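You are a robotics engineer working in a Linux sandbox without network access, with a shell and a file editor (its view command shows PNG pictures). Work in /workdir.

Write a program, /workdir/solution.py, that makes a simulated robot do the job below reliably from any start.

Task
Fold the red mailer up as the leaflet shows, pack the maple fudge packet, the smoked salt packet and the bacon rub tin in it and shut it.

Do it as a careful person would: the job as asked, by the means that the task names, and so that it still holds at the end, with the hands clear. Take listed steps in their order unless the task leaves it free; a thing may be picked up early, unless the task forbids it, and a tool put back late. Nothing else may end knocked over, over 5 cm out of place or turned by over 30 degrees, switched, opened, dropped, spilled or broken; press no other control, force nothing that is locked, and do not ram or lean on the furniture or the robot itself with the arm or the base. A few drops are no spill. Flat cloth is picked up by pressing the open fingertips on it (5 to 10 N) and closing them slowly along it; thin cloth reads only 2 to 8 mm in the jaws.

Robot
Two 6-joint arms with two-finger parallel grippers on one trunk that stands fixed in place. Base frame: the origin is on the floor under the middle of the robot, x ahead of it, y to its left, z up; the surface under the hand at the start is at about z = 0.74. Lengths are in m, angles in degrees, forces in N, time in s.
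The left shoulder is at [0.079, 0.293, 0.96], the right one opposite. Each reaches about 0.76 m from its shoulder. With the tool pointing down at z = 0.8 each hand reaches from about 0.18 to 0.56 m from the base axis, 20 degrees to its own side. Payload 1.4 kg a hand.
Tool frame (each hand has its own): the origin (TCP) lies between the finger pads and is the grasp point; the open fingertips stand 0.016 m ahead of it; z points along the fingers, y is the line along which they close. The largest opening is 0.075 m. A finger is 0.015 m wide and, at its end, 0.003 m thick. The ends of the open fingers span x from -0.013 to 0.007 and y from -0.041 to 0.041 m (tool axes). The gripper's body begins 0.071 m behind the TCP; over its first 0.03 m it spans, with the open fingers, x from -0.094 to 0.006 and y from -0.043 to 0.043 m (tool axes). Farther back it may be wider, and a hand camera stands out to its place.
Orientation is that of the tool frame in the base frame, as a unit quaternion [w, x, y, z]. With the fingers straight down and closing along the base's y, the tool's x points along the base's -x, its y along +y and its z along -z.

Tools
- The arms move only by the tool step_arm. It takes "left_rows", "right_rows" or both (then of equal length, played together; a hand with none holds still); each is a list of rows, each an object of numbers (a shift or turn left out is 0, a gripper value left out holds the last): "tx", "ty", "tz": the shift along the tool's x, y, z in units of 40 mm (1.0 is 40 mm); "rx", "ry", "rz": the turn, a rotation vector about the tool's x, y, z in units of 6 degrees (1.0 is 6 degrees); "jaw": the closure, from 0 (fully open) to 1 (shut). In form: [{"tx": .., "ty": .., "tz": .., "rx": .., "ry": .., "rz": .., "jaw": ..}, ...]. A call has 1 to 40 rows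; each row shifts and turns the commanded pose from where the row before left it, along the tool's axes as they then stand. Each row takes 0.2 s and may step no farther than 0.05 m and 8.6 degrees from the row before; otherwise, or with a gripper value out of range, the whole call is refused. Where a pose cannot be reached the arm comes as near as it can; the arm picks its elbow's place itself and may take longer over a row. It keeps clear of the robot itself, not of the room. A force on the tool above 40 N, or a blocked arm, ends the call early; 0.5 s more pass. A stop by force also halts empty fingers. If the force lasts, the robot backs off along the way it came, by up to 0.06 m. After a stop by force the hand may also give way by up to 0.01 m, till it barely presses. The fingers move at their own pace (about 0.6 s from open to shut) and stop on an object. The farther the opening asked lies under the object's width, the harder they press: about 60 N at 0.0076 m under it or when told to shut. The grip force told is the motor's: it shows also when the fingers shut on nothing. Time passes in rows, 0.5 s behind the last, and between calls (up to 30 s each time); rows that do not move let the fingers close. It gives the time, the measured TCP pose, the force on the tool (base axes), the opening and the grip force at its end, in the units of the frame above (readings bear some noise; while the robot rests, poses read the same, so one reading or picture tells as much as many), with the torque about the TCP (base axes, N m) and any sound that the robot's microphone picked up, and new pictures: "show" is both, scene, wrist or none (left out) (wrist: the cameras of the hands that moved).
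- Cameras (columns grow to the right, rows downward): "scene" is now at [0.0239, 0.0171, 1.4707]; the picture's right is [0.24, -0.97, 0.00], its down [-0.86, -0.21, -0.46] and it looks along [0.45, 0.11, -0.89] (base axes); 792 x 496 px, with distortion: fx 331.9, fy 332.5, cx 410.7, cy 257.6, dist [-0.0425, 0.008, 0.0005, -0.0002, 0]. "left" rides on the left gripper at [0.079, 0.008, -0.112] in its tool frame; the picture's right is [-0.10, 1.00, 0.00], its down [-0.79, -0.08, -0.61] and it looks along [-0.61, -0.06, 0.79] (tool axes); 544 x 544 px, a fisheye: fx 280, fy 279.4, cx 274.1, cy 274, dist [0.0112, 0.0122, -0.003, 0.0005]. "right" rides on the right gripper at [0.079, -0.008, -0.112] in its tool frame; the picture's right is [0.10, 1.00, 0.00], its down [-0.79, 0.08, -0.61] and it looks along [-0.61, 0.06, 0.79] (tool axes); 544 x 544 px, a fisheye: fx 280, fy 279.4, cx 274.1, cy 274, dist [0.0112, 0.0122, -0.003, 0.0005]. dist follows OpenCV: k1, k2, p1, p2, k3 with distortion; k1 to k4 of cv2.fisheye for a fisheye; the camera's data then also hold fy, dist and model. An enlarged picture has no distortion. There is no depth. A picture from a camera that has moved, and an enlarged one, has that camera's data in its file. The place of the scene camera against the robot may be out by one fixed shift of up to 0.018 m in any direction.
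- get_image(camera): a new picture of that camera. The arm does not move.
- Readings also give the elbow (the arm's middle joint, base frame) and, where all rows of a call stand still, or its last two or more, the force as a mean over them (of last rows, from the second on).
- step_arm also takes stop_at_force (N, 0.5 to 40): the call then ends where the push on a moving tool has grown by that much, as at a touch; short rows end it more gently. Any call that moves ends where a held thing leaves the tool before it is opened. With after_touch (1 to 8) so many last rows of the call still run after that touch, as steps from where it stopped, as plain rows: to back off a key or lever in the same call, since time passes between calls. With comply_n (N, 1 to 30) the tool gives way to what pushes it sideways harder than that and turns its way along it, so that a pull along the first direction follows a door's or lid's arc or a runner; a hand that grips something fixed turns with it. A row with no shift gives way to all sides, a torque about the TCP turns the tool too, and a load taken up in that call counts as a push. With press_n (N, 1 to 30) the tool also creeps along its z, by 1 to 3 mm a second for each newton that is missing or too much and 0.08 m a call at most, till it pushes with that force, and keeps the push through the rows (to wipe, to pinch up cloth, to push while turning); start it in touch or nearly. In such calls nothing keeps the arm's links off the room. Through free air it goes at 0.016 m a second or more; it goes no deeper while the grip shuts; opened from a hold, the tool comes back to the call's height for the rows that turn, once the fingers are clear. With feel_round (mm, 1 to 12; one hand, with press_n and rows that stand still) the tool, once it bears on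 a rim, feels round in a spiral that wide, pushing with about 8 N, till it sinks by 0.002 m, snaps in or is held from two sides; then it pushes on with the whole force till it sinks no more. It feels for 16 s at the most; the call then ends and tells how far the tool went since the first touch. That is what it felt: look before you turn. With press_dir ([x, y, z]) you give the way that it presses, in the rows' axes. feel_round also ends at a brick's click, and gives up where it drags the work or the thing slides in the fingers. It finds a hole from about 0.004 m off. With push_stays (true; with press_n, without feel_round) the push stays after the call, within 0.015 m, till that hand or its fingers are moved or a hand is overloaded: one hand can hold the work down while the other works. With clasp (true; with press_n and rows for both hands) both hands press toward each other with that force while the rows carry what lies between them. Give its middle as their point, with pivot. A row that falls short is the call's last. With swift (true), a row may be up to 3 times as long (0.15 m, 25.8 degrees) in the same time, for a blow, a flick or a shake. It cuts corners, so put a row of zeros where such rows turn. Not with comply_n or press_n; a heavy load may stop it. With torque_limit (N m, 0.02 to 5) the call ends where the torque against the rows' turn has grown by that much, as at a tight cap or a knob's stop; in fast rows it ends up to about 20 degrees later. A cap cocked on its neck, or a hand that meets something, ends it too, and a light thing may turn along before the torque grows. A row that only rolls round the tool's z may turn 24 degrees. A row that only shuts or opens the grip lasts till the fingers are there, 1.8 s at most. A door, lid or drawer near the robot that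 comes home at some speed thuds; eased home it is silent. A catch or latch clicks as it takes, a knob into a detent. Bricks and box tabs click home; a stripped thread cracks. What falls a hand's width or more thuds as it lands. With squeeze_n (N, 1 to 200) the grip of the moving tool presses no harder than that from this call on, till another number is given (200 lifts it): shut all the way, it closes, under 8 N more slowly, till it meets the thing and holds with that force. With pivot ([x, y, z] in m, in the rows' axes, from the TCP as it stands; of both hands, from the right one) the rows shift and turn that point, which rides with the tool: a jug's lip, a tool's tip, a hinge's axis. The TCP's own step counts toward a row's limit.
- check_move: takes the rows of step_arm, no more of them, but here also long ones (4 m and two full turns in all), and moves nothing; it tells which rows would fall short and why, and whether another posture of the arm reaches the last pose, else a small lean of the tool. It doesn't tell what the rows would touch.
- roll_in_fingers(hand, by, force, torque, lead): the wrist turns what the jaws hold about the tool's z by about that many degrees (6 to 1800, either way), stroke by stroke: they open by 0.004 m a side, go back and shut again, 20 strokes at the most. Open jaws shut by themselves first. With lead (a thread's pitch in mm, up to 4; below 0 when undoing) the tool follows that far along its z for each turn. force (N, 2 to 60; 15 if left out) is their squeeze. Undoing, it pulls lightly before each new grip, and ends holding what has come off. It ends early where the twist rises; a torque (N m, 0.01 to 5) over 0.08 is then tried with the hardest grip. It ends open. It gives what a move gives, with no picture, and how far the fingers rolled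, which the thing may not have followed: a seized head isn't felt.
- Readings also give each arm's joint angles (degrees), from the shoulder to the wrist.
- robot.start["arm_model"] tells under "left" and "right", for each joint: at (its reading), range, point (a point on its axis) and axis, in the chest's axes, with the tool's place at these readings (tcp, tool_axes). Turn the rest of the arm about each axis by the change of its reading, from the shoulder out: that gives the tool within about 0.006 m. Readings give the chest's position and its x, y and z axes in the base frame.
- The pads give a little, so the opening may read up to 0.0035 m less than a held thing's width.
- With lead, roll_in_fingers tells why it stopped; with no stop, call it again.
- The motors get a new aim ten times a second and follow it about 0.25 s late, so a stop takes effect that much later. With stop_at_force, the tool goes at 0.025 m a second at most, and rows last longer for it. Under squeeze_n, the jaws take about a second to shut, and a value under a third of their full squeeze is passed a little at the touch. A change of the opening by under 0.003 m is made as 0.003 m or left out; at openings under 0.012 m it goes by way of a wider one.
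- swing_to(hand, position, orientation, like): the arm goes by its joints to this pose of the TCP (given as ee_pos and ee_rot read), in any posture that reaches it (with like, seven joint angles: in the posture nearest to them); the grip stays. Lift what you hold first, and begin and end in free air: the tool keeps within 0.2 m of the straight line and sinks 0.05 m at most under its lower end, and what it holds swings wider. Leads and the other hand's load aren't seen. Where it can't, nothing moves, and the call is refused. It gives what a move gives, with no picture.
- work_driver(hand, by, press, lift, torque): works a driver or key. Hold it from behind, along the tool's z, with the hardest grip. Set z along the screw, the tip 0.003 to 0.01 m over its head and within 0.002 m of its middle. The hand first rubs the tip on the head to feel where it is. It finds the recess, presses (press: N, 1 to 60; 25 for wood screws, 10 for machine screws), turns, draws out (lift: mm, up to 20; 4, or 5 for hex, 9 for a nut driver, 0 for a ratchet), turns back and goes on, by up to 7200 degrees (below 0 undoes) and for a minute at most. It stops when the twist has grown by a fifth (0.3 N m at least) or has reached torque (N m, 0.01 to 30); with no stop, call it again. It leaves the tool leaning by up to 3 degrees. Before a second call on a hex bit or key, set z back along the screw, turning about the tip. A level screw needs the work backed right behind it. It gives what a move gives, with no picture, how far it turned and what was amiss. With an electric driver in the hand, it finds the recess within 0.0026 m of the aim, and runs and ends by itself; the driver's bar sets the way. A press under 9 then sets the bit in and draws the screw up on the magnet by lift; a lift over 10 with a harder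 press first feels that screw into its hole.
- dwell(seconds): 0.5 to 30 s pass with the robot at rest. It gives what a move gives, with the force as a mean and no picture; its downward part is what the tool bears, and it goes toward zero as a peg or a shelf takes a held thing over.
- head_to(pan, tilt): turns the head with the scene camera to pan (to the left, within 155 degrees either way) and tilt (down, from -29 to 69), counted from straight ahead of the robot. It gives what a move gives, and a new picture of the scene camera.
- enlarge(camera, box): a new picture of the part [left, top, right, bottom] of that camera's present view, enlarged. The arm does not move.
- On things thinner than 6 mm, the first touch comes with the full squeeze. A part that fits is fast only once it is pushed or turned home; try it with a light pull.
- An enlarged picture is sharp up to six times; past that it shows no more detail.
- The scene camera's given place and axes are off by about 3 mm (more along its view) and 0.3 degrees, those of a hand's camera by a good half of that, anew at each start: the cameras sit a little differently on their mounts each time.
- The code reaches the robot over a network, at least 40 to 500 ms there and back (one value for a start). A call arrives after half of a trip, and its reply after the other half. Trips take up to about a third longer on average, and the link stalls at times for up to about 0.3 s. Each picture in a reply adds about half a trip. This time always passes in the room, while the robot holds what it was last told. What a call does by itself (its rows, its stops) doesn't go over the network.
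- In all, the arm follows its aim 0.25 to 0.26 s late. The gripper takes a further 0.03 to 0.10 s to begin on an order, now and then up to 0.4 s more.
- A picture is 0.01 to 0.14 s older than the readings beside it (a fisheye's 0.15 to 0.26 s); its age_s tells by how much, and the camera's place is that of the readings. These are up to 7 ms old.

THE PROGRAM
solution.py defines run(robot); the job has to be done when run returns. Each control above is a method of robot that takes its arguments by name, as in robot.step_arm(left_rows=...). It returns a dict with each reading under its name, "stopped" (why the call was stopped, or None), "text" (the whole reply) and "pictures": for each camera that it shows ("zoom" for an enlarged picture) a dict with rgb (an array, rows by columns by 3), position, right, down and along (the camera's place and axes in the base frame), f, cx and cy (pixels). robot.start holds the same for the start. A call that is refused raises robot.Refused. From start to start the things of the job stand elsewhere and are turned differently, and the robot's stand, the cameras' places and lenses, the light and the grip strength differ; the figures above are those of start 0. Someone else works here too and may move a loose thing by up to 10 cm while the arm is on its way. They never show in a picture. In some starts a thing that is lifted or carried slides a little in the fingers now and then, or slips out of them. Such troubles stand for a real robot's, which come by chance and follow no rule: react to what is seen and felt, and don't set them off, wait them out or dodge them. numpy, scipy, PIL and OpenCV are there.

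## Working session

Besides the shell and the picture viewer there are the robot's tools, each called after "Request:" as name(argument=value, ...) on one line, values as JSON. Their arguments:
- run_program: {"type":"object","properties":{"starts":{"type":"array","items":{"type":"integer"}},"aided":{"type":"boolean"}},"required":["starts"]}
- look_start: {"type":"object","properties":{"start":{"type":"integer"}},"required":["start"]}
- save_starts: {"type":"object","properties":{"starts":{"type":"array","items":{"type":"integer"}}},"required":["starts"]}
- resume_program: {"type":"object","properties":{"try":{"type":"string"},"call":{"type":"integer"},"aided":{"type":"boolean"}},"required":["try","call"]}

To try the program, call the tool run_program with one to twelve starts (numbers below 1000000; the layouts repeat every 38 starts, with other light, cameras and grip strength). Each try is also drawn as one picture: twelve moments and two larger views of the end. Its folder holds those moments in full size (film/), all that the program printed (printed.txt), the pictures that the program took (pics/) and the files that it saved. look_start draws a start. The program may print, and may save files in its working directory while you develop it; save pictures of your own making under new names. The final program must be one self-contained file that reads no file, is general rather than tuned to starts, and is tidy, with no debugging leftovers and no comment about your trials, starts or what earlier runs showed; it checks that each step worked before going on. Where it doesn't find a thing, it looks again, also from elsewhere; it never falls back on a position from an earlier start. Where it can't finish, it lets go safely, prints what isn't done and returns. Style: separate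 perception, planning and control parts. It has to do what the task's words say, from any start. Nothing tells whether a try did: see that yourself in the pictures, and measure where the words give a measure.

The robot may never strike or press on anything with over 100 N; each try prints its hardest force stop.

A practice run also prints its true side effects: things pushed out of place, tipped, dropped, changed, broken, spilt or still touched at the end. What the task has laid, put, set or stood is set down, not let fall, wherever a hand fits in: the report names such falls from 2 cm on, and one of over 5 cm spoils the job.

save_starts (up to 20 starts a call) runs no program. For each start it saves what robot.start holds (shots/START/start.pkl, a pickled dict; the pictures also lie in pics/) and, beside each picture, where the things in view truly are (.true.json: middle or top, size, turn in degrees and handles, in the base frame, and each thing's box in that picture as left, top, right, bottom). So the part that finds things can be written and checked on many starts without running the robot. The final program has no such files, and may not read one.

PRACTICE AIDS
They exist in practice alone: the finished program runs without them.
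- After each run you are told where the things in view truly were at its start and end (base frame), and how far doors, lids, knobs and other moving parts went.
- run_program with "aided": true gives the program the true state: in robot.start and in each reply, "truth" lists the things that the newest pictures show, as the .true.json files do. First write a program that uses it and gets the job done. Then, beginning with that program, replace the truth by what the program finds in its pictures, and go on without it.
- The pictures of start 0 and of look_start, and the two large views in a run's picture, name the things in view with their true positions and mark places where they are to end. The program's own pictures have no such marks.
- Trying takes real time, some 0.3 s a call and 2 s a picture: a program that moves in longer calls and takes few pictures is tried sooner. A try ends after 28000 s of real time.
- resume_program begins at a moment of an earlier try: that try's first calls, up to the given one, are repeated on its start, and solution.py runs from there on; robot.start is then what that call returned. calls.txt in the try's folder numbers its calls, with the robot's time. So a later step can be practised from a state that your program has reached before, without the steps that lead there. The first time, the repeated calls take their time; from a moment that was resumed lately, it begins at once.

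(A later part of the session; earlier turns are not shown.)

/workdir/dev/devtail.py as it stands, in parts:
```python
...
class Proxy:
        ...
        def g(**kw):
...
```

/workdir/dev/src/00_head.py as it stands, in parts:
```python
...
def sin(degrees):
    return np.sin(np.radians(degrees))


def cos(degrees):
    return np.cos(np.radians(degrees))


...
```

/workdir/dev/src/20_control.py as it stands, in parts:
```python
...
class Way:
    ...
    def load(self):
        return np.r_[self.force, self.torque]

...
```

```bash
cd /workdir/dev; cat v4.py; cat vd.py; cat base.py; cat f3.py; nproc; free -g | head -2
```

```text
exec(open('/workdir/dev/vd.py').read())
import sys
ims=[]
for a in sys.argv[1:]:
    f,*cs=a.split(':');tr,p,T=load(f'/workdir/runs/{f}.pkl');cs=[n for c in cs for n in CREASES if ''.join(w[0] for w in n.split())==c]
    if cs:
        tr.loosen(4,2);r=tr.measure(p,cs);print(f,r,tr.fits,tr.tipped,round(tr.share,2),{k:(round(tr.angles[k]),round(T.get(k,-99))) for k in cs})
    im=overlay(tr,p) if cs else p.data['rgb'][...,::-1].copy();im=cv2.resize(im,(792,496)) if im.shape[0]!=544 else np.hstack([cv2.resize(im,(496,496)),np.zeros((496,296,3),np.uint8)])
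    cv2.putText(im,f,(5,20),0,.6,(0,255,255),2);ims.append(im)
save(ims)
exec(open('/workdir/dev/base.py').read())
def load(f):
    o=pickle.load(open(f,'rb'));n=int(f.split('_start')[1].split('/')[0])%38
    st=pickle.load(open(f'/workdir/shots/{n}/start.pkl','rb'));arms={h:Arm(h,st) for h in HANDS}
    for h,a in arms.items():
        for k,v in o['state']['arms'][h].items(): setattr(a,k,Pose(*v) if isinstance(v,tuple) else v)
    tr=Tracker(arms);tr.state,tr.cover=o['state']['state'].copy(),o['state']['cover'].copy()
    tr.tipped=o['state'].get('tipped',False)
    if o['data']['rgb'].ndim<3: o['data']['rgb']=cv2.imdecode(o['data']['rgb'],1)
    p=Picture(o['camera'],o['data']);tr.place_camera(p)
    return tr,p,{k:t['now'] for k,t in o['truth'].items() if k in PANELS and 'now' in t}
import pickle,glob
for _f in ('00_head','10_model','20_control'): exec(open(f'/workdir/dev/src/{_f}.py').read())
exec(open('/workdir/dev/geom.py').read())
np.set_printoptions(precision=1,suppress=True,linewidth=200)
START=pickle.load(open('/workdir/shots/17/start.pkl','rb'));ARMS={h:Arm(h,START) for h in HANDS}
def pointing(lx,ly,cam):
    z=unit([np.tan(np.radians(lx)),np.tan(np.radians(ly)),-1]);x=vec(cos(cam),sin(cam),0);x=unit(x-Z*(x@z)/z[2]);return np.stack([x,cross(z,x),z],1)
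def ev(title,xc,angles,yc=0,yaw=-90,pic=None,**hands):
    box=Pose.flat(xc,yc,yaw);qs={};ws={};s=title+': '
    for h,(p,R,w) in hands.items():
        qs[h],m=ARMS[h].solve(box@Pose(p,R));ws[h]=w;s+=f'{h[0]} {np.degrees(qs[h]).round().astype(int)}'+(f' MISS {m:.0f} ' if m>1 else ' ')
    o=clear(ARMS,qs,ws,box,angles);print(s,' '.join(f'{k}={v:.0f}' for k,v in o.items() if v<(100 if k=='hands' else 12)))
    if pic is not None: pic.append(draw(ARMS,qs,ws,box,angles,title))
def save(pic,cols=2):
    while len(pic)%cols: pic.append(pic[0]*0)
    cv2.imwrite('/workdir/view/a.png',np.vstack([np.hstack(pic[i:i+cols]) for i in range(0,len(pic),cols)]))
for _f in sorted(glob.glob('/workdir/dev/src/3*.py')): exec(open(_f).read())
import json
def truth_of(n):
    o={}
    for f in glob.glob(f'/workdir/shots/{n}/pics/*.true.json'):
        j=json.load(open(f))
        for t in (j if isinstance(j,list) else j['things']): o[t['name']]=t
    return o
def overlay(tr,pic):
    e=Edges(pic,tr.panel_places(),tr.spheres());o=pic.data['rgb'][...,::-1].copy()
    if len(e.points):
        off,f=e.find(pic,np.full(len(e.points),3.))
        for p,g,r in zip(e.pixels,f,~e.border): cv2.circle(o,tuple(p.round().astype(int).tolist()),1,((255,255,0) if r else (0,255,0)) if g else (255,0,0),-1)
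    return o

exec(open('/workdir/dev/src/40_paths.py').read());exec(open('/workdir/dev/src/45_room.py').read())
def E2(title,angles,xcs=(335,400),pic=None,yc=0,dyaw=0,tilt=None,lim=14,**ways):
    """ways: left=Way,right=Way in the box frame"""
    s=title+':'
    for xc in xcs:
        box=Pose.flat(xc,yc,-90+dyaw);qs={};ws={};s+=f'  [{xc}]'
        for h,w in ways.items():
            w=w.seen_from(box);qs[h]=ARMS[h].solve(w.pose)[0];ws[h]=w.width or 0;w.width=ws[h];s+=f' {h[0]}{ARMS[h].ease([w],-99):.0f}'
        b=box if tilt is None else box@tilt
        o=clear(ARMS,qs,ws,b,angles,tipfree=12);s+=' '+' '.join(f'{k}={v:.0f}' for k,v in o.items() if v<(40 if k in('hands','arms') else lim) and 'lim' not in k)
    print(s)
    if pic is not None: pic.append(draw(ARMS,qs,ws,b,angles,title))
import itertools
def S2(title,options,cases,hand,xcs=(335,410),dyaw=0,touch=(),top=5,yc=0):
    """cases(*option) -> list of (angles, Way, other Way or None); maximise the least margin"""
    res=[];oth='left' if hand=='right' else 'right'
    for opt in itertools.product(*options):
        worst=(99,'');cut=res[top-1][0] if len(res)>=top else -99
        for xc in xcs:
            box=Pose.flat(xc,yc,-90+dyaw)
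            for i,(A,w,o) in enumerate(cases(*opt)):
                w=w.seen_from(box);w.width=w.width or 0;worst=min(worst,(ARMS[hand].ease([w],-99),f'{i}ease'))
                if worst[0]<cut: break
                qs={hand:ARMS[hand].solve(w.pose)[0]};ws={hand:w.width}
                if o: qs[oth]=ARMS[oth].solve(box@o.pose)[0];ws[oth]=o.width or 0
                for k,v in clear(ARMS,qs,ws,box,A,tipfree=16).items():
                    if k=='hands': v=(v-8)*.8
                    elif k=='arms': v=v*.8+5
                    elif k[0]!=hand[0] or 'lim' in k: continue
                    elif k[2:] in touch: v=v*4+20
                    worst=min(worst,(v,f'{i}{k}'))
                if worst[0]<cut: break
            if worst[0]<cut: break
        res.append((worst[0],opt,worst[1]));res.sort(key=lambda t:-t[0])
    print(title,' | '.join(f'{s} {v:.0f} {k}' for v,s,k in res[:top]),flush=True)
import pickle,glob,sys,numpy as np
np.set_printoptions(precision=0,suppress=True,linewidth=200)
for d in sorted(glob.glob(f'/workdir/runs/{sys.argv[1]}*')):
    print(d[-12:]);last=None
    for f in sorted(glob.glob(d+'/p*.pkl')):
        o=pickle.load(open(f,'rb'))
        for h,a in o['state']['arms'].items():
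            k=(h,tuple(a['load'].round()))
            if np.linalg.norm(a['load'][:3])>14 and k!=last:
                last=k;print('  ',f[-7:-4],h[0],a['load'][:3],a['sensed_force'],f"{np.linalg.norm(a['sensed_force']):.0f}",'aim-q',np.degrees(a['aim_q']-a['q']).round(1).tolist(),o['where'][-20:])
2
               total        used        free      shared  buff/cache   available
Mem:               3           0           3           0           0           3
```

```bash
cd /workdir/runs; ls | tr '\n' ' '; echo; for f in 04[4-9]*/log.txt 05[0-2]*/log.txt; do if grep -q 'click' $f; then echo "## $f"; grep -B3 -A1 'click' $f | grep -v journey| cut -c1-140 | head -14; fi; done
```

```text
003_start0 004_start0 005_start17 006_start17 006_start29 007_start17 008_start17 009_start17 010_start17 011_start131 011_start17 011_start55 011_start93 012_start131 012_start17 012_start55 012_start93 013_start131 013_start17 013_start55 013_start93 014_start17 014_start55 014_start93 015_start17 015_start55 016_start1 016_start22 016_start34 017_start22 018_start22 019_start34 020_start34 021_start34 022_start34 023_start34 024_start34 025_start110 025_start34 025_start55 025_start72 026_start34 027_start22 027_start34 028_start1 028_start39 028_start45 028_start7 029_start17 029_start35 029_start7 030_start17 030_start35 031_start17 031_start9 032_start17 033_start17 034_start17 035_start17 036_start17 037_start17 038_start17 039_start17 040_start17 041_start17 042_start17 043_start17 044_start17 045_start17 046_start17 047_start17 048_start17 049_start17 050_start17 050_start8 051_start17 051_start8 052_start17 052_start20 052_start3 052_start34 052_start4 052_start9 053_start155 053_start169 053_start173 053_start199 053_start213 053_start224 053_start230 053_start232 053_start261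 053_start266 053_start277 053_start286 
## 044_start17/log.txt
    def s_seat_r(J): cheat(J); J.seat_tabs(RIGHT)
                               ~~~~~~~~~~~^^^^^^^
  File "solution.py", line 1404, in seat_tabs
    raise Failure("the tabs did not click home")
<run_path>.Failure: the tabs did not click home
[269 508s] end: fw=88 bw=88 lfe=90 lbe=90? low=90? lwt=83 liw=96 rfe=89 rbe=90? row=85 rwt=56 riw=78 rlw=10 | true [372, -16, 775] -93.0 20 
## 045_start17/log.txt
[253 495s] pinched 8.8: fw=87 bw=87 lfe=90 lbe=90? low=90? lwt=83 liw=96 rfe=90 rbe=90? row=90 rwt=70 riw=110 rlw=10 | true [398, 11, 742] -
[255 497s] eased 9.1 12.5: fw=87 bw=87 lfe=90 lbe=90? low=90? lwt=83 liw=96 rfe=90 rbe=90? row=90 rwt=70 riw=110 rlw=10 | true [398, 11, 742
[257 499s] down 10 0 9.1: fw=88 bw=88 lfe=90 lbe=90? low=90? lwt=83 liw=96 rfe=90 rbe=90? row=90 rwt=79 riw=102 rlw=10 | true [398, 11, 742]
   TEXT 258 heard: click, click
[259 500s] down 18 2 9.1: fw=89 bw=89 lfe=90 lbe=90? low=90 lwt=83? liw=96 rfe=90 rbe=90? row=90 rwt=81 riw=99 rlw=10 | true [398, 11, 741] 
## 052_start4/log.txt
[283 651s]   down 26 0: 
[288 658s]   pinched 8.6: lwt=78 liw=102 lerr[3. 7. 2.]
[292 663s]   down 26 0: 
   TEXT 295 heard: click, click
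[297 671s]   pinched 8.6:  lerr[  1. -12.  -1.]
--
[343 742s]   down 26 0: 
[349 750s]   pinched 8.6: rwt=77 riw=103 rerr[-8.  7.  3.]
While trying to fold the right side: the right hand fell short
   TEXT 354 heard: click, click
FAILURE could not fold the right side
```

```bash
cd /workdir/dev; ls ../runs/053_start199 | grep 'p2[23]' | tr '\n' ' '; ls ../runs/053_start213 | grep 'p3[23]' | tr '\n' ' '; python v4.py 053_start199/p231 053_start199/p236 053_start213/p332 053_start213/p337
```

```text
p222.pkl p224.pkl p231.pkl p236.pkl p238.pkl p323.pkl p325.pkl p332.pkl p337.pkl p339.pkl 
```

View /workdir/view/a.png

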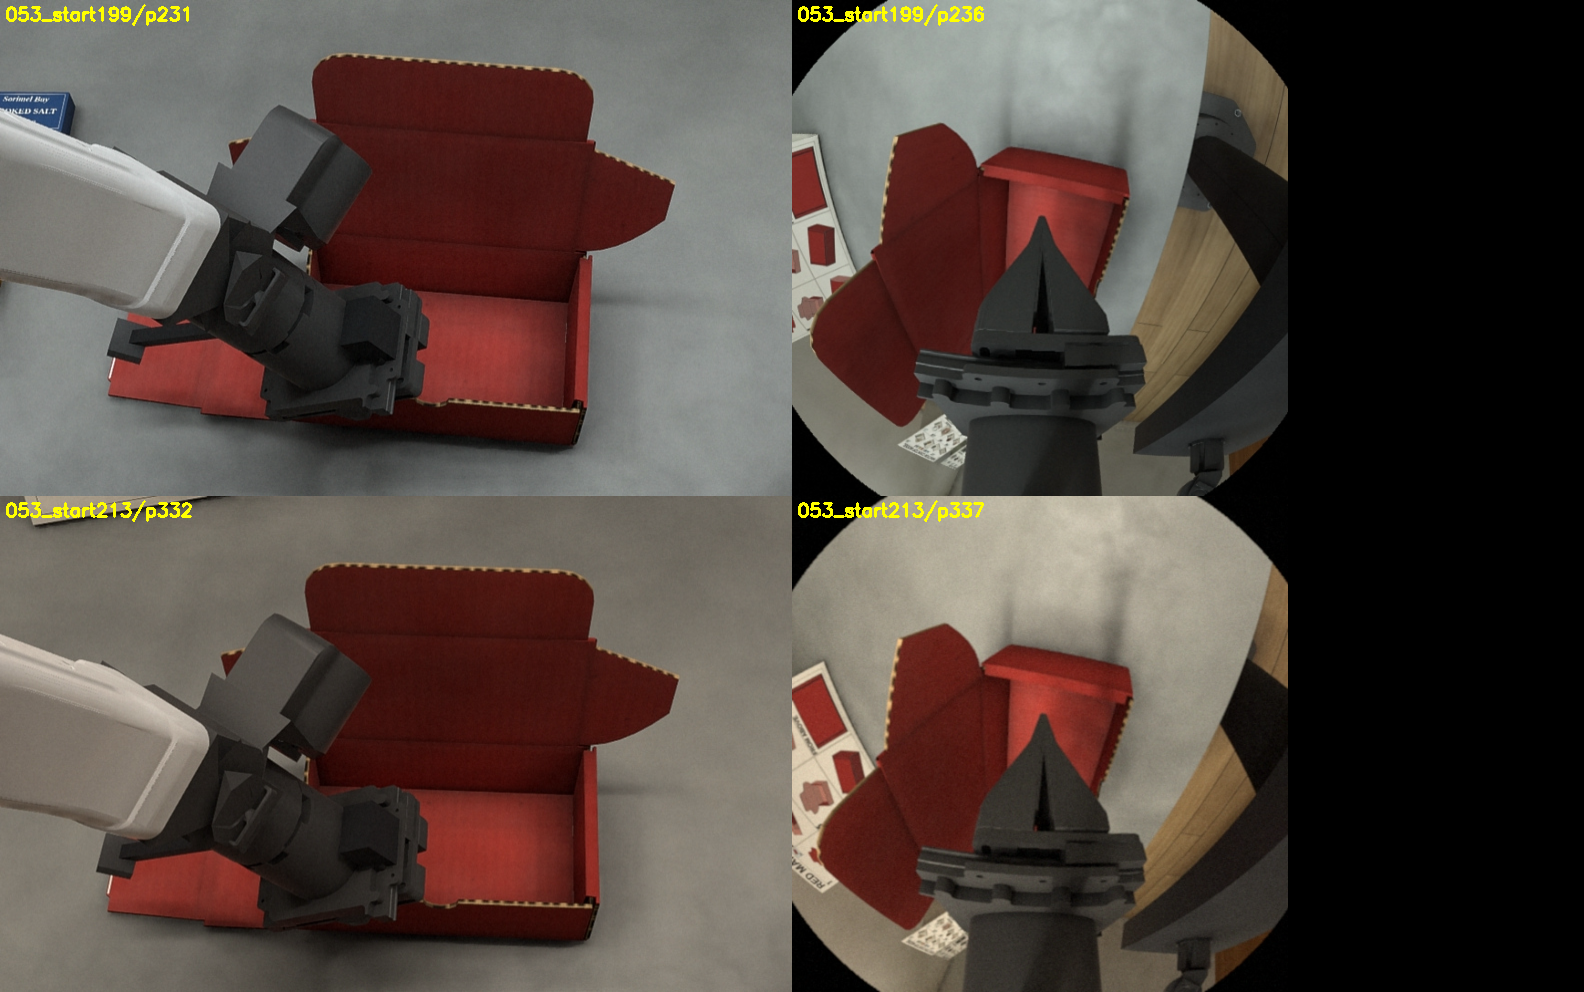

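```bash
cd /workdir/dev; cat > k14.py <<'E'
import pickle,cv2,numpy as np,glob
ims=[]
for f,box in (('053_start199/p231',(520,240,620,440)),('053_start199/p248',None),('053_start213/p332',(520,240,620,440)),('053_start286/p308',None),('053_start277/p307',None)):
    o=pickle.load(open(f'/workdir/runs/{f}.pkl','rb'));im=cv2.imdecode(o['data']['rgb'],1)[...,::-1]
    im=im[230:450,520:620];im=(255*(im/255.)**.7).astype(np.uint8)
    ims.append(cv2.resize(im,None,fx=3.2,fy=3.2,interpolation=cv2.INTER_CUBIC))
cv2.imwrite('/workdir/view/a.png',np.hstack(ims))
E
python k14.py; grep -A12 'pinched 8' ../runs/052_start4/log.txt | cut -c1-120 | head -40; grep -h -A4 'pinched 8' ../runs/053_start224/log.txt | cut -c1-120
```

```text
[279 646s]   pinched 8.6: lwt=73 liw=107
[283 651s]   down 26 0: 
[288 658s]   pinched 8.6: lwt=78 liw=102 lerr[3. 7. 2.]
[292 663s]   down 26 0: 
   TEXT 295 heard: click, click
[297 671s]   pinched 8.6:  lerr[  1. -12.  -1.]
[299 673s]   down 10 2:  lerr[  2. -13.   3.]
   journey left 1 -2 [ 25. 169.]
   journey right 1 -1 [ 40. 170.]
=== side_l call 307
[307 692s] fold the right side
[308 692s]   measured fw~89 | liw=99
   journey left 1 -2 [169.  40.]
[318 706s]   measured bw~88 | 
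[324 716s]   wedged: row=4
[326 722s]   outer up: row=61 rwt=9 riw=8 at[406.  10. -90.   3.] rerr[29.  8. -8.]
[328 726s]   half rolled: lwt=80 row=86 rwt=93 riw=14 rlw=7 at[405.  16. -90.   2.] rerr[ 3. -4. -4.]
[334 732s]   rolled: rfe=89 rbe=89 row=89 rwt=98 riw=63 rerr[-17.   3.   9.]
[338 737s]   pinched 8.6: rwt=71 riw=109 rerr[-7.  2.  5.]
[343 742s]   down 26 0: 
[349 750s]   pinched 8.6: rwt=77 riw=103 rerr[-8.  7.  3.]
While trying to fold the right side: the right hand fell short
   TEXT 354 heard: click, click
FAILURE could not fold the right side
[357 762s]   end real 2337 cpu 70: l=-0 lwt=84 liw=95 rwt=80 riw=100 at[385.  -4. -99.   0.] rerr[ 11. -24.  -0.]
[259 557s]   pinched 8.6: rwt=72 riw=108 rerr[-5. -4. -1.]
[265 570s] fold the right side
[266 570s]   measured row~90 riw~96(TRUE 104) | riw=104
   journey right 1 -11 [172.  38.]
   TEXT 272 heard: click, click
--
[308 642s]   pinched 8.6: fw=90 lwt=75 liw=105
[314 655s] fold the left side
[315 655s]   measured low~90 lwt~91(TRUE 78) liw~97 | fw=87 lwt=78 liw=101
   journey left 1 -2 [170.  26.]
   TEXT 321 heard: click, click
```

View /workdir/view/a.png

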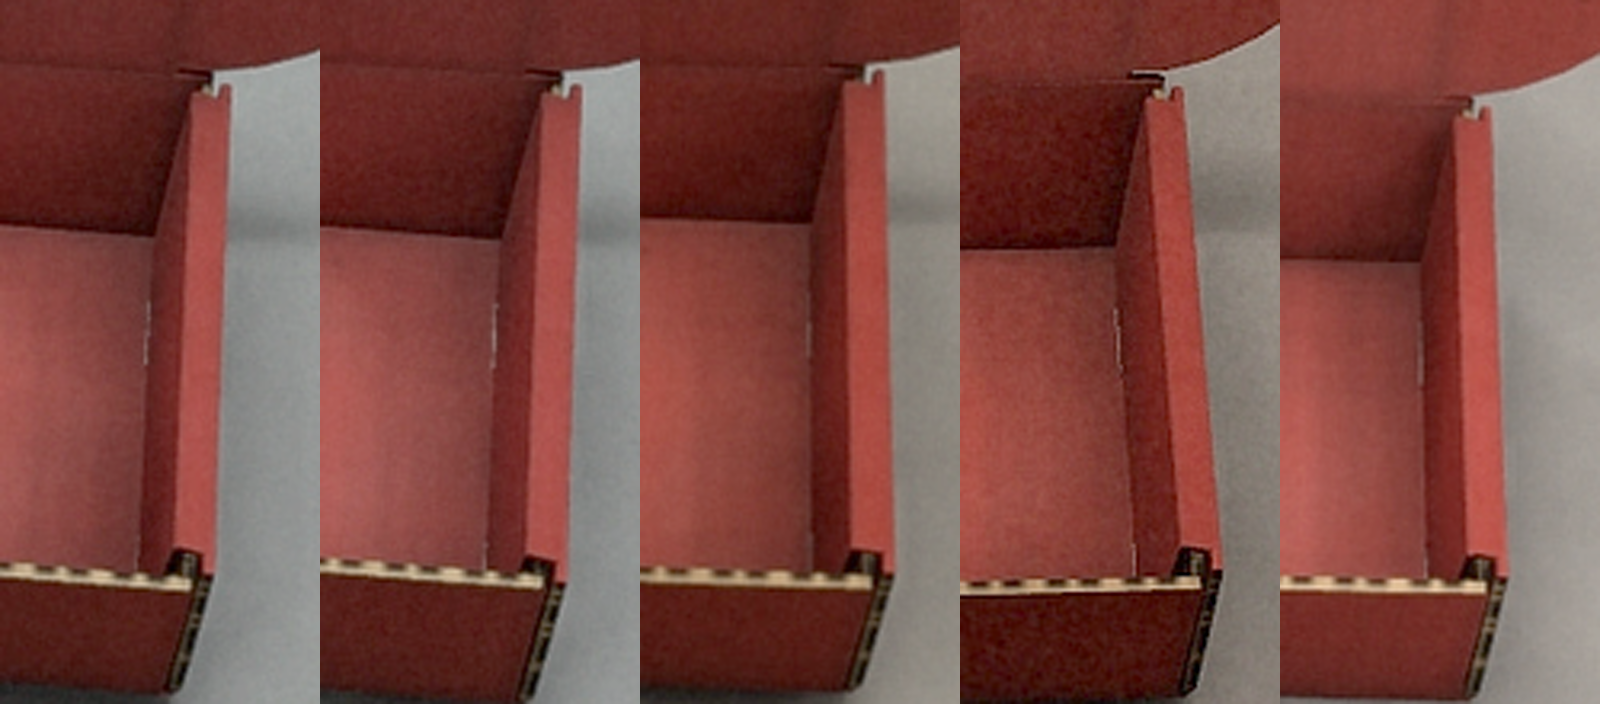

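```bash
cd /workdir/dev; cat > k15.py <<'E'
import pickle,glob,sys,numpy as np
for r,a,b,s in (('053_start199',220,300,'right'),('053_start286',297,345,'right'),('053_start277',296,345,'right'),('053_start213',321,341,'right'),('053_start213',368,390,'left'),('053_start224',255,275,'right'),('053_start224',304,324,'left')):
    print(r,s);o_=''
    for f in sorted(glob.glob(f'/workdir/runs/{r}/p*.pkl')):
        n=int(f[-7:-4])
        if a<=n<=b:
            o=pickle.load(open(f,'rb'));T=o['truth'];g=lambda k:T[k]['now']
            v=(g(s+' outer wall'),g(s+' wall top'),g(s+' inner wall'))
            x=98.3+63.1*np.cos(np.radians(v[0]))+6.7*np.cos(np.radians(v[0]+v[1]))+62.3*np.cos(np.radians(sum(v)))
            z=1.3+63.1*np.sin(np.radians(v[0]))+6.7*np.sin(np.radians(v[0]+v[1]))+62.3*np.sin(np.radians(sum(v)))
            t=f"  {n} {v} x{x:.1f} z{z:.1f} fw{g('front wall')} bw{g('back wall')} fe{g(s+' front ear')} be{g(s+' back ear')} {o['where'][-12:]}"
            if t[6:40]!=o_[6:40]: print(t)
            o_=t
o=pickle.load(open('/workdir/runs/053_start213/p339.pkl','rb'));print(o['truth']['right inner wall'],o['truth']['right wall top'],o['truth']['lid'],o['truth']['tuck flap'],o['truth']['red mailer'],list(o['truth']))
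E
python k15.py
```

```text
053_start199 right
  222 (89.0, 91.9, 71.3) x73.7 z5.0 fw86.4 bw86.5 fe89.4 be89.4 ll_side>note
  224 (89.9, 70.4, 109.7) x92.1 z4.4 fw86.6 bw86.3 fe89.5 be89.5 ll_side>note
  231 (89.9, 69.4, 109.2) x90.5 z4.5 fw86.5 bw86.3 fe89.5 be89.5 fold_side
  236 (89.9, 69.5, 109.0) x90.4 z4.5 fw88.7 bw86.3 fe89.5 be89.5 tabs>come_to
  238 (89.8, 70.1, 108.4) x90.4 z4.4 fw88.7 bw86.3 fe89.5 be89.5 at_tabs>note
  241 (89.8, 70.1, 108.2) x90.2 z4.4 fw88.7 bw86.3 fe89.5 be89.5 at_tabs>note
  244 (89.8, 70.2, 108.0) x90.1 z4.4 fw88.6 bw86.3 fe89.5 be89.5 at_tabs>note
  248 (89.8, 69.8, 108.3) x90.0 z4.5 fw88.6 bw86.3 fe89.5 be89.5 fold_side
  252 (89.8, 70.2, 107.8) x89.8 z4.4 fw88.6 bw86.3 fe89.5 be89.5 at_tabs>note
  255 (89.8, 70.3, 107.6) x89.7 z4.4 fw88.5 bw86.3 fe89.5 be89.5 at_tabs>note
  258 (89.7, 70.3, 107.4) x89.5 z4.5 fw88.5 bw86.3 fe89.5 be89.5 at_tabs>note
  262 (89.8, 69.8, 107.9) x89.5 z4.5 fw88.5 bw86.3 fe89.5 be89.5 fold_side
  266 (89.7, 70.4, 107.2) x89.4 z4.4 fw88.4 bw86.3 fe89.5 be89.5 at_tabs>note
  269 (89.7, 70.4, 107.1) x89.3 z4.5 fw88.4 bw86.3 fe89.5 be89.5 at_tabs>note
  272 (89.7, 70.5, 106.9) x89.2 z4.4 fw88.4 bw86.3 fe89.5 be89.5 at_tabs>note
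  276 (89.7, 69.9, 107.5) x89.2 z4.5 fw88.3 bw86.3 fe89.5 be89.5 fold_side
  280 (89.7, 70.5, 106.7) x89.0 z4.5 fw88.3 bw86.3 fe89.5 be89.5 at_tabs>note
  283 (89.7, 70.6, 106.6) x89.0 z4.4 fw88.3 bw86.3 fe89.5 be89.5 at_tabs>note
  286 (89.7, 70.6, 106.4) x88.7 z4.5 fw88.2 bw86.3 fe89.5 be89.5 at_tabs>note
  290 (89.7, 69.9, 107.0) x88.7 z4.5 fw88.2 bw86.3 fe89.5 be89.5 fold_side
  294 (89.7, 70.6, 106.3) x88.6 z4.5 fw88.2 bw86.3 fe89.5 be89.5 at_tabs>note
  297 (89.7, 70.6, 106.2) x88.5 z4.5 fw88.2 bw86.3 fe89.5 be89.5 at_tabs>note
  300 (89.6, 70.6, 106.1) x88.4 z4.5 fw88.1 bw86.3 fe89.5 be89.5 at_tabs>note
053_start286 right
  299 (89.1, 96.4, 65.3) x72.1 z4.9 fw86.5 bw86.1 fe89.4 be89.4 ll_side>note
  301 (89.9, 70.1, 110.0) x92.1 z4.4 fw86.4 bw86.0 fe89.5 be89.5 ll_side>note
  308 (89.8, 69.5, 108.8) x90.2 z4.5 fw86.4 bw86.0 fe89.5 be89.5 fold_side
  313 (89.8, 69.6, 108.6) x90.1 z4.5 fw88.4 bw86.0 fe89.5 be89.5 tabs>come_to
  315 (89.7, 70.3, 107.8) x89.9 z4.4 fw88.4 bw86.0 fe89.5 be89.5 at_tabs>note
  318 (89.7, 70.3, 107.6) x89.7 z4.4 fw88.4 bw86.0 fe89.5 be89.5 at_tabs>note
  321 (89.7, 70.5, 107.2) x89.5 z4.4 fw88.3 bw86.0 fe89.5 be89.5 at_tabs>note
  325 (89.8, 69.9, 107.7) x89.4 z4.5 fw88.3 bw86.0 fe89.5 be89.5 fold_side
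  329 (89.7, 70.5, 107.0) x89.3 z4.4 fw88.3 bw86.0 fe89.5 be89.5 at_tabs>note
  332 (89.7, 70.5, 106.8) x89.1 z4.5 fw88.2 bw86.0 fe89.5 be89.5 at_tabs>note
  335 (89.7, 70.6, 106.5) x88.8 z4.5 fw88.2 bw86.0 fe89.5 be89.5 at_tabs>note
  339 (89.7, 69.9, 107.1) x88.8 z4.5 fw88.1 bw86.0 fe89.5 be89.5 fold_side
  343 (89.6, 70.7, 106.2) x88.6 z4.5 fw88.1 bw86.0 fe89.5 be89.5 at_tabs>note
053_start277 right
  298 (89.1, 97.3, 64.1) x71.8 z4.9 fw86.7 bw87.2 fe89.4 be89.4 ll_side>note
  300 (90.0, 70.0, 110.1) x92.1 z4.4 fw86.8 bw86.6 fe89.5 be89.5 ll_side>note
  307 (89.9, 69.5, 109.0) x90.4 z4.5 fw86.8 bw86.6 fe89.5 be89.5 fold_side
  312 (89.8, 69.5, 108.9) x90.3 z4.5 fw87.9 bw86.6 fe89.5 be89.5 tabs>come_to
  314 (89.8, 70.1, 108.2) x90.2 z4.4 fw87.9 bw86.6 fe89.5 be89.5 at_tabs>note
  317 (89.8, 70.2, 108.0) x90.1 z4.4 fw87.8 bw86.6 fe89.5 be89.5 at_tabs>note
  320 (89.8, 70.3, 107.8) x89.9 z4.4 fw87.8 bw86.6 fe89.5 be89.5 at_tabs>note
  324 (89.8, 69.8, 108.1) x89.7 z4.5 fw87.8 bw86.6 fe89.5 be89.5 fold_side
  328 (89.7, 70.3, 107.6) x89.7 z4.4 fw87.8 bw86.6 fe89.5 be89.5 at_tabs>note
  331 (89.7, 70.4, 107.3) x89.5 z4.4 fw87.7 bw86.6 fe89.5 be89.5 at_tabs>note
  334 (89.7, 70.5, 107.1) x89.4 z4.4 fw87.7 bw86.6 fe89.5 be89.5 at_tabs>note
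  338 (89.7, 69.9, 107.6) x89.3 z4.5 fw87.7 bw86.6 fe89.5 be89.5 fold_side
  342 (89.7, 70.5, 106.9) x89.2 z4.4 fw87.6 bw86.6 fe89.5 be89.5 at_tabs>note
  345 (89.7, 70.6, 106.7) x89.1 z4.4 fw87.6 bw86.5 fe89.5 be89.5 at_tabs>note
053_start213 right
  323 (89.1, 97.7, 63.4) x71.5 z5.0 fw86.9 bw88.0 fe89.4 be89.4 ll_side>note
  325 (89.9, 71.0, 109.1) x92.1 z4.3 fw87.1 bw87.8 fe89.5 be89.5 ll_side>note
  332 (89.7, 76.1, 102.5) x90.3 z3.8 fw87.0 bw87.8 fe89.5 be89.5 fold_side
  337 (89.7, 76.9, 102.3) x90.9 z3.7 fw88.0 bw87.8 fe89.5 be89.5 tabs>come_to
  339 (89.6, 90.3, 90.1) x92.0 z2.1 fw88.0 bw88.0 fe89.5 be89.5 at_tabs>note
053_start213 left
  370 (89.0, 80.8, 87.4) x79.0 z4.8 fw87.1 bw88.3 fe89.4 be89.4 ll_side>note
  372 (89.9, 71.7, 108.5) x92.2 z4.2 fw88.2 bw88.3 fe89.5 be89.5 ll_side>note
  379 (89.7, 75.5, 103.6) x90.8 z3.8 fw87.1 bw88.4 fe89.5 be89.5 fold_side
  384 (89.7, 75.8, 103.3) x90.8 z3.8 fw89.3 bw88.4 fe89.5 be89.5 tabs>come_to
  386 (89.6, 91.3, 89.1) x92.0 z2.0 fw89.3 bw89.2 fe89.5 be89.5 at_tabs>note
053_start224 right
  257 (89.1, 94.6, 67.5) x72.5 z5.0 fw87.2 bw85.0 fe89.4 be89.8 ll_side>note
  259 (89.9, 72.5, 107.7) x92.1 z4.1 fw87.5 bw84.9 fe89.5 be89.5 ll_side>note
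  266 (89.7, 74.2, 104.4) x90.3 z4.0 fw87.2 bw84.9 fe89.5 be89.5 fold_side
  271 (89.7, 75.0, 104.2) x91.0 z3.9 fw88.7 bw84.9 fe89.5 be89.5 tabs>come_to
  273 (89.6, 90.3, 90.1) x92.0 z2.1 fw88.7 bw88.0 fe89.5 be89.5 at_tabs>note
053_start224 left
  306 (89.0, 81.1, 86.9) x78.8 z4.8 fw87.2 bw88.5 fe89.4 be89.4 ll_side>note
  308 (89.8, 75.1, 105.1) x92.1 z3.8 fw90.1 bw88.5 fe89.5 be89.5 ll_side>note
  315 (89.7, 78.0, 101.3) x91.0 z3.5 fw86.9 bw88.2 fe89.5 be89.5 fold_side
  320 (89.7, 78.2, 101.1) x91.0 z3.5 fw88.6 bw88.2 fe89.5 be89.5 tabs>come_to
  322 (89.6, 94.8, 85.5) x92.0 z1.6 fw89.2 bw89.2 fe89.5 be89.5 at_tabs>note
{'name': 'red mailer right inner wall', 'centre': [0.384, -0.085, 0.773], 'handles': [[0.384, -0.085, 0.75]], 'moves': 'turns', 'axis': [-1.0, 0.04, 0.0], 'pivot': [0.384, -0.085, 0.804], 'now': 90.1, 'shut_open': [90.0, 0.0]} {'name': 'red mailer right wall top', 'centre': [0.383, -0.089, 0.804], 'moves': 'turns', 'axis': [-1.0, 0.04, 0.0], 'pivot': [0.383, -0.092, 0.804], 'now': 90.3, 'shut_open': [90.0, 0.0]} {'name': 'red mailer lid', 'centre': [0.448, 0.004, 0.859], 'moves': 'turns', 'axis': [-0.04, -1.0, 0.0], 'pivot': [0.446, 0.004, 0.805], 'now': -1.0, 'shut_open': [90.0, 0.0]} {'name': 'red mailer tuck flap', 'centre': [0.453, 0.004, 0.942], 'handles': [[0.454, 0.004, 0.962]], 'moves': 'turns', 'axis': [-0.04, -1.0, 0.0], 'pivot': [0.451, 0.004, 0.914], 'now': 0.2, 'shut_open': [90.0, 0.0]} {'name': 'red mailer', 'centre': [0.387, 0.006, 0.742], 'size': [0.196, 0.113, 0.003], 'yaw': -92.0, 'tilt': 0, 'foot_top_z': [0.74, 0.743]} ['red mailer', 'maple fudge packet', 'inside', 'smoked salt packet', 'bacon rub tin', 'left lid wing', 'tuck flap', 'lid', 'right back ear', 'right lid wing', 'left back ear', 'back wall', 'right outer wall', 'right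 wall top', 'right inner wall', 'left outer wall', 'large drip ring', 'pan support', 'right front ear', 'chrome bezel', 'copper coil', 'front wall', 'coil carrier', 'coil rest', 'left inner wall', 'left wall top', 'left front ear', 'large flame cap']
```

```bash
cd /workdir/runs; for s in 261; do echo "## $s"; grep -v 'journey' 053_start$s/log.txt | sed -n '/=== ears_r/,$p' | cut -c1-140 | head -40; done;  echo "## 230"; grep -v 'journey' 053_start230/log.txt | sed -n '/=== front/,$p' | cut -c1-140 | head -60
```

```text
## 261
=== ears_r call 236
[237 529s]   measured bw~73 l~9 rlw~10 | 
[237 529s] straighten the lid
   fit 240 right 0.56 ld_side>straighten_lid>come_to
[243 544s]   lid pinched: rlw=3 at[402.   2. -95.   0.]
[245 546s]   lid bent: bw=92 l=-16 at[395.   2. -96.   0.]
[250 559s]   measured bw~84 l~-4 rlw~6 | bw=84 l=-4 rlw=5
[250 559s] straighten the lid
[256 573s]   lid pinched: bw=81 rlw=2
[258 576s]   lid bent: bw=92 l=-16 at[389.   3. -97.   0.]
[263 589s]   measured bw~88 l~-8 rlw~2 | bw=85 l=-4 rlw=5
[263 589s] fold the right side
[264 589s]   measured row~-0 riw~0 | 
[271 604s]   wedged: row=4 at[388.  11. -98.   0.]
[273 610s]   outer up: row=87 rwt=5 riw=4 rerr[-7. -1.  6.]
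[275 614s]   half rolled: row=36 rwt=32 riw=15 rerr[ 33. -12. -16.]
   STOPPED 276 fold_side>roll_side>nudge>move>move stopped in row 2 (right hand): the held thing left the tool; the comma [0.1, 1.3, 3.4] [0
   STOPPED 277 fold_side>roll_side>nudge>move>move>move stopped in row 7 (right hand): the held thing left the tool; the comma [-0.5, 1.1, 2
[283 625s]   rolled: fw=84 rfe=79 row=40 rwt=62 riw=-2 rerr[21. -3. 26.]
[285 627s]   pinched 43.2: row=43 rerr[23. -6. 19.]
While trying to fold the right side: the wall is not rolled round the ears
[289 640s] fold the right side
[290 640s]   measured row~41 rwt~48(TRUE 36) riw~-4(TRUE 3) | rfe=85 row=58 rwt=36 riw=3
[291 640s]   measured fw~85 rwt~47(TRUE 36) | 
[300 656s] carried -1 -50 2 to [400.   0.   0.] -90
[301 656s]   measured  | fw=90 bw=82 at[397.   3. -91.   0.]
[307 669s]   half rolled: fw=87 rfe=89 rbe=113 row=87 rwt=85 riw=14 rerr[-3. -9. -4.]
   STOPPED 309 fold_side>roll_side>nudge>move>move stopped in row 2 (right hand): the held thing left the tool; the comma [0.2, 1.4, 1.6] [-
[315 678s]   rolled: bw=85 rbe=89 riw=83 rerr[-7. -3.  1.]
[317 681s]   pinched 8.6: row=90 rwt=70 riw=110 rerr[ 0. -8. -7.]
[320 689s] fold the right side
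[321 689s]   measured row~50 riw~9(TRUE 64) | riw=64
[327 700s]   half rolled: bw=92 rbe=129 row=76 rwt=47 riw=69 rerr[ 7. -8. -6.]
[333 705s]   rolled: rbe=126 row=83 rwt=-16 riw=130 rlw=34 at[405.  13. -87.   0.] rerr[-25.   7.  38.]
[335 708s]   pinched 48.3: rwt=-10 riw=125 rlw=42 rerr[-24.   4.  31.]
While trying to fold the right side: the wall is not rolled round the ears
[339 725s] fold the right side
[340 725s]   measured row~45 rwt~54(TRUE 10) riw~33(TRUE 74) | bw=82 rbe=96 row=51 rwt=10 riw=74 rlw=22 at[398.  17. -88.   0.]
[341 725s]   measured fw~85 rwt~54(TRUE 10) riw~33(TRUE 74) | 
[355 749s]   half rolled: bw=87 rbe=124 row=82 rwt=22 riw=92 rerr[  3. -12.  -8.]
## 230
=== front call 104
[105 219s]   measured fw~49 bw~-1 | 
[105 219s] raise the back wall
[114 243s] carried -1 70 13 to [320.   0.   0.] -112
[118 251s]   measured fw~69 lfe~1(TRUE -38) | fw=68 lfe=-38 low=3 at[ 327.   -1. -111.    1.]
[127 266s] carried 1 32 2 to [320.   0.   0.] -112
[128 266s]   measured lfe~1(TRUE -37) | fw=88
[130 271s]   overbent: fw=144 rfe=-14
[133 283s]   measured lfe~1(TRUE -37) | fw=92 rfe=-7 at[ 318.   -5. -112.    0.]
[138 296s]   tipped: fw=82 bw=35 at[ 328.   -9. -112.   35.]
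   fit 146 scene 0.46 fold_back_wall>measured
[146 320s]   measured fw~61 bw~10 lfe~2(TRUE -37) tipped | fw=86 bw=12 at[ 317.   -7. -112.   12.]
[146 320s] raise the back wall
[150 330s]   measured fw~62(TRUE 86) lfe~1(TRUE -37) | at[ 316.   -6. -112.    0.]
[155 344s]   lifted: bw=80 l=6 lbe=-3 rlw=16
   fit 162 scene 0.06 fold_back_wall>measured
[162 369s]   measured fw~71 bw~40 lfe~1(TRUE -37) | bw=41 l=1 rlw=7
[162 369s] raise the back wall
   fit 164 left 0.58 crease_back_wall>press>come_to
[169 396s]   pushed: bw=145 l=12 lbe=-17 low=0 rbe=-17 rlw=2 rerr[  6. -27.  22.]
[176 421s]   measured fw~71 bw~88 lfe~1(TRUE -37) | fw=81 bw=89 l=4
=== back call 176
[177 421s]   measured lfe~1(TRUE -37) lbe~-17 | 
[177 421s] turn the left back ear in
[178 421s]   measured fw~71 lfe~1(TRUE -37) | 
   fit 184 right 0.52 for>shift_mailer>pinch>come_to
   fit 186 right 0.52 for>shift_mailer>pinch>come_to
   TEXT 187 right hand out of reach, approached as far as the arm can: row 4 (row 4: the arm would meet the robot's body; short by 0.006 m a
While trying to turn the left back ear in: the right hand fell short
[191 445s]   measured lfe~1(TRUE -37) lbe~-17 | 
[191 445s] turn the left back ear in
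[192 445s]   measured fw~71 lfe~1(TRUE -37) | 
   fit 198 right 0.49 for>shift_mailer>pinch>come_to
   fit 200 right 0.52 for>shift_mailer>pinch>come_to
   TEXT 201 right hand out of reach, approached as far as the arm can: row 4 (row 4: the arm would meet the robot's body; short by 0.006 m a
While trying to turn the left back ear in: the right hand fell short
[205 466s]   measured lfe~1(TRUE -37) lbe~-17 | 
[205 466s] turn the left back ear in
[206 466s]   measured fw~71 lfe~1(TRUE -37) | 
   fit 212 right 0.51 for>shift_mailer>pinch>come_to
   fit 214 right 0.48 for>shift_mailer>pinch>come_to
   TEXT 215 right hand out of reach, approached as far as the arm can: row 5 (row 5: the arm would meet the robot's body; short by 0.012 m a
While trying to turn the left back ear in: the right hand fell short
[219 489s]   measured lfe~1(TRUE -37) lbe~-17 | 
[219 489s] turn the left back ear in
[220 489s]   measured fw~71 lfe~1(TRUE -37) | 
   fit 226 right 0.52 for>shift_mailer>pinch>come_to
   fit 228 right 0.51 for>shift_mailer>pinch>come_to
   TEXT 229 right hand out of reach, approached as far as the arm can: row 5 (row 5: the arm would meet the robot's body; short by 0.006 m a
While trying to turn the left back ear in: the right hand fell short
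[233 511s]   measured lfe~1(TRUE -37) lbe~-17 | 
[233 511s] turn the left back ear in
[234 511s]   measured fw~71 lfe~1(TRUE -37) | 
   fit 240 right 0.51 for>shift_mailer>pinch>come_to
   fit 242 right 0.48 for>shift_mailer>pinch>come_to
   TEXT 243 right hand out of reach, approached as far as the arm can: row 7 (row 7: the arm would meet the robot's body; short by 0.003 m a
While trying to turn the left back ear in: the right hand fell short
   TEXT 245 right hand out of reach, approached as far as the arm can: row 2 (row 2: the arm would meet the robot's body; short by 0.019 m a
[247 529s]   measured fw~71(TRUE 81) lfe~1(TRUE -37) lbe~-16 | 
FAILURE could not turn the left back ear in
```

```bash
cd /workdir/runs; grep -h "out of reach" 0[45]*/log.txt | sed 's/.*TEXT//' | cut -c1-220 | sed 's/hand out of reach, approached as far as the arm can//' | awk '{ $1=""; print }' | sed 's/row [0-9]*//g; s/[0-9.]* m/N m/' | cut -c1-110 | sort | uniq -c | sort -rn | head -20; cd ../dev; python v4.py 053_start261/p273 053_start261/p275 053_start230/p118 053_start230/p186
```

```text
      3  right :  (: the arm wouldN meet the robot's body; short by 0.006 m and 0.0 degrees)
      2  right :  (: the arm wouldN meet the robot's body; short by 0.008 m and 1.0 degrees)
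      2  left :  (: the arm wouldN meet the robot's body; short by 0.011 m and 0.0 degrees)
      1  right :  (: the arm wouldN meet the robot's body; short by 0.019 m and 1.0 degrees)
      1  right :  (: the arm wouldN meet the robot's body; short by 0.012 m and 0.0 degrees)
      1  right :  (: the arm wouldN meet the robot's body; short by 0.01 m and 2.0 degrees)
      1  right :  (: the arm wouldN meet the robot's body; short by 0.004 m and 1.0 degrees)
      1  right :  (: the arm wouldN meet the robot's body; short by 0.003 m and 1.0 degrees)
      1  right :  (: the arm wouldN meet the robot's body; short by 0.003 m and 0.0 degrees)
      1  left :  (: the arm wouldN meet the robot's body; short by 0.016 m and 3.0 degrees)
      1  left :  (: the arm wouldN meet the robot's body; short by 0.014 m and 2.0 degrees)
      1  left :  (: the arm wouldN meet the robot's body; short by 0.011 m and 1.0 degrees)
      1  left :  (: the arm wouldN meet the robot's body; short by 0.01 m and 0.0 degrees)
      1  left :  (: the arm wouldN meet the robot's body; short by 0.009 m and 0.0 degrees)
      1  left :  (: the arm wouldN meet the robot's body; short by 0.008 m and 5.0 degrees)
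      1  left :  (: the arm wouldN meet the robot's body; short by 0.008 m and 0.0 degrees)
```

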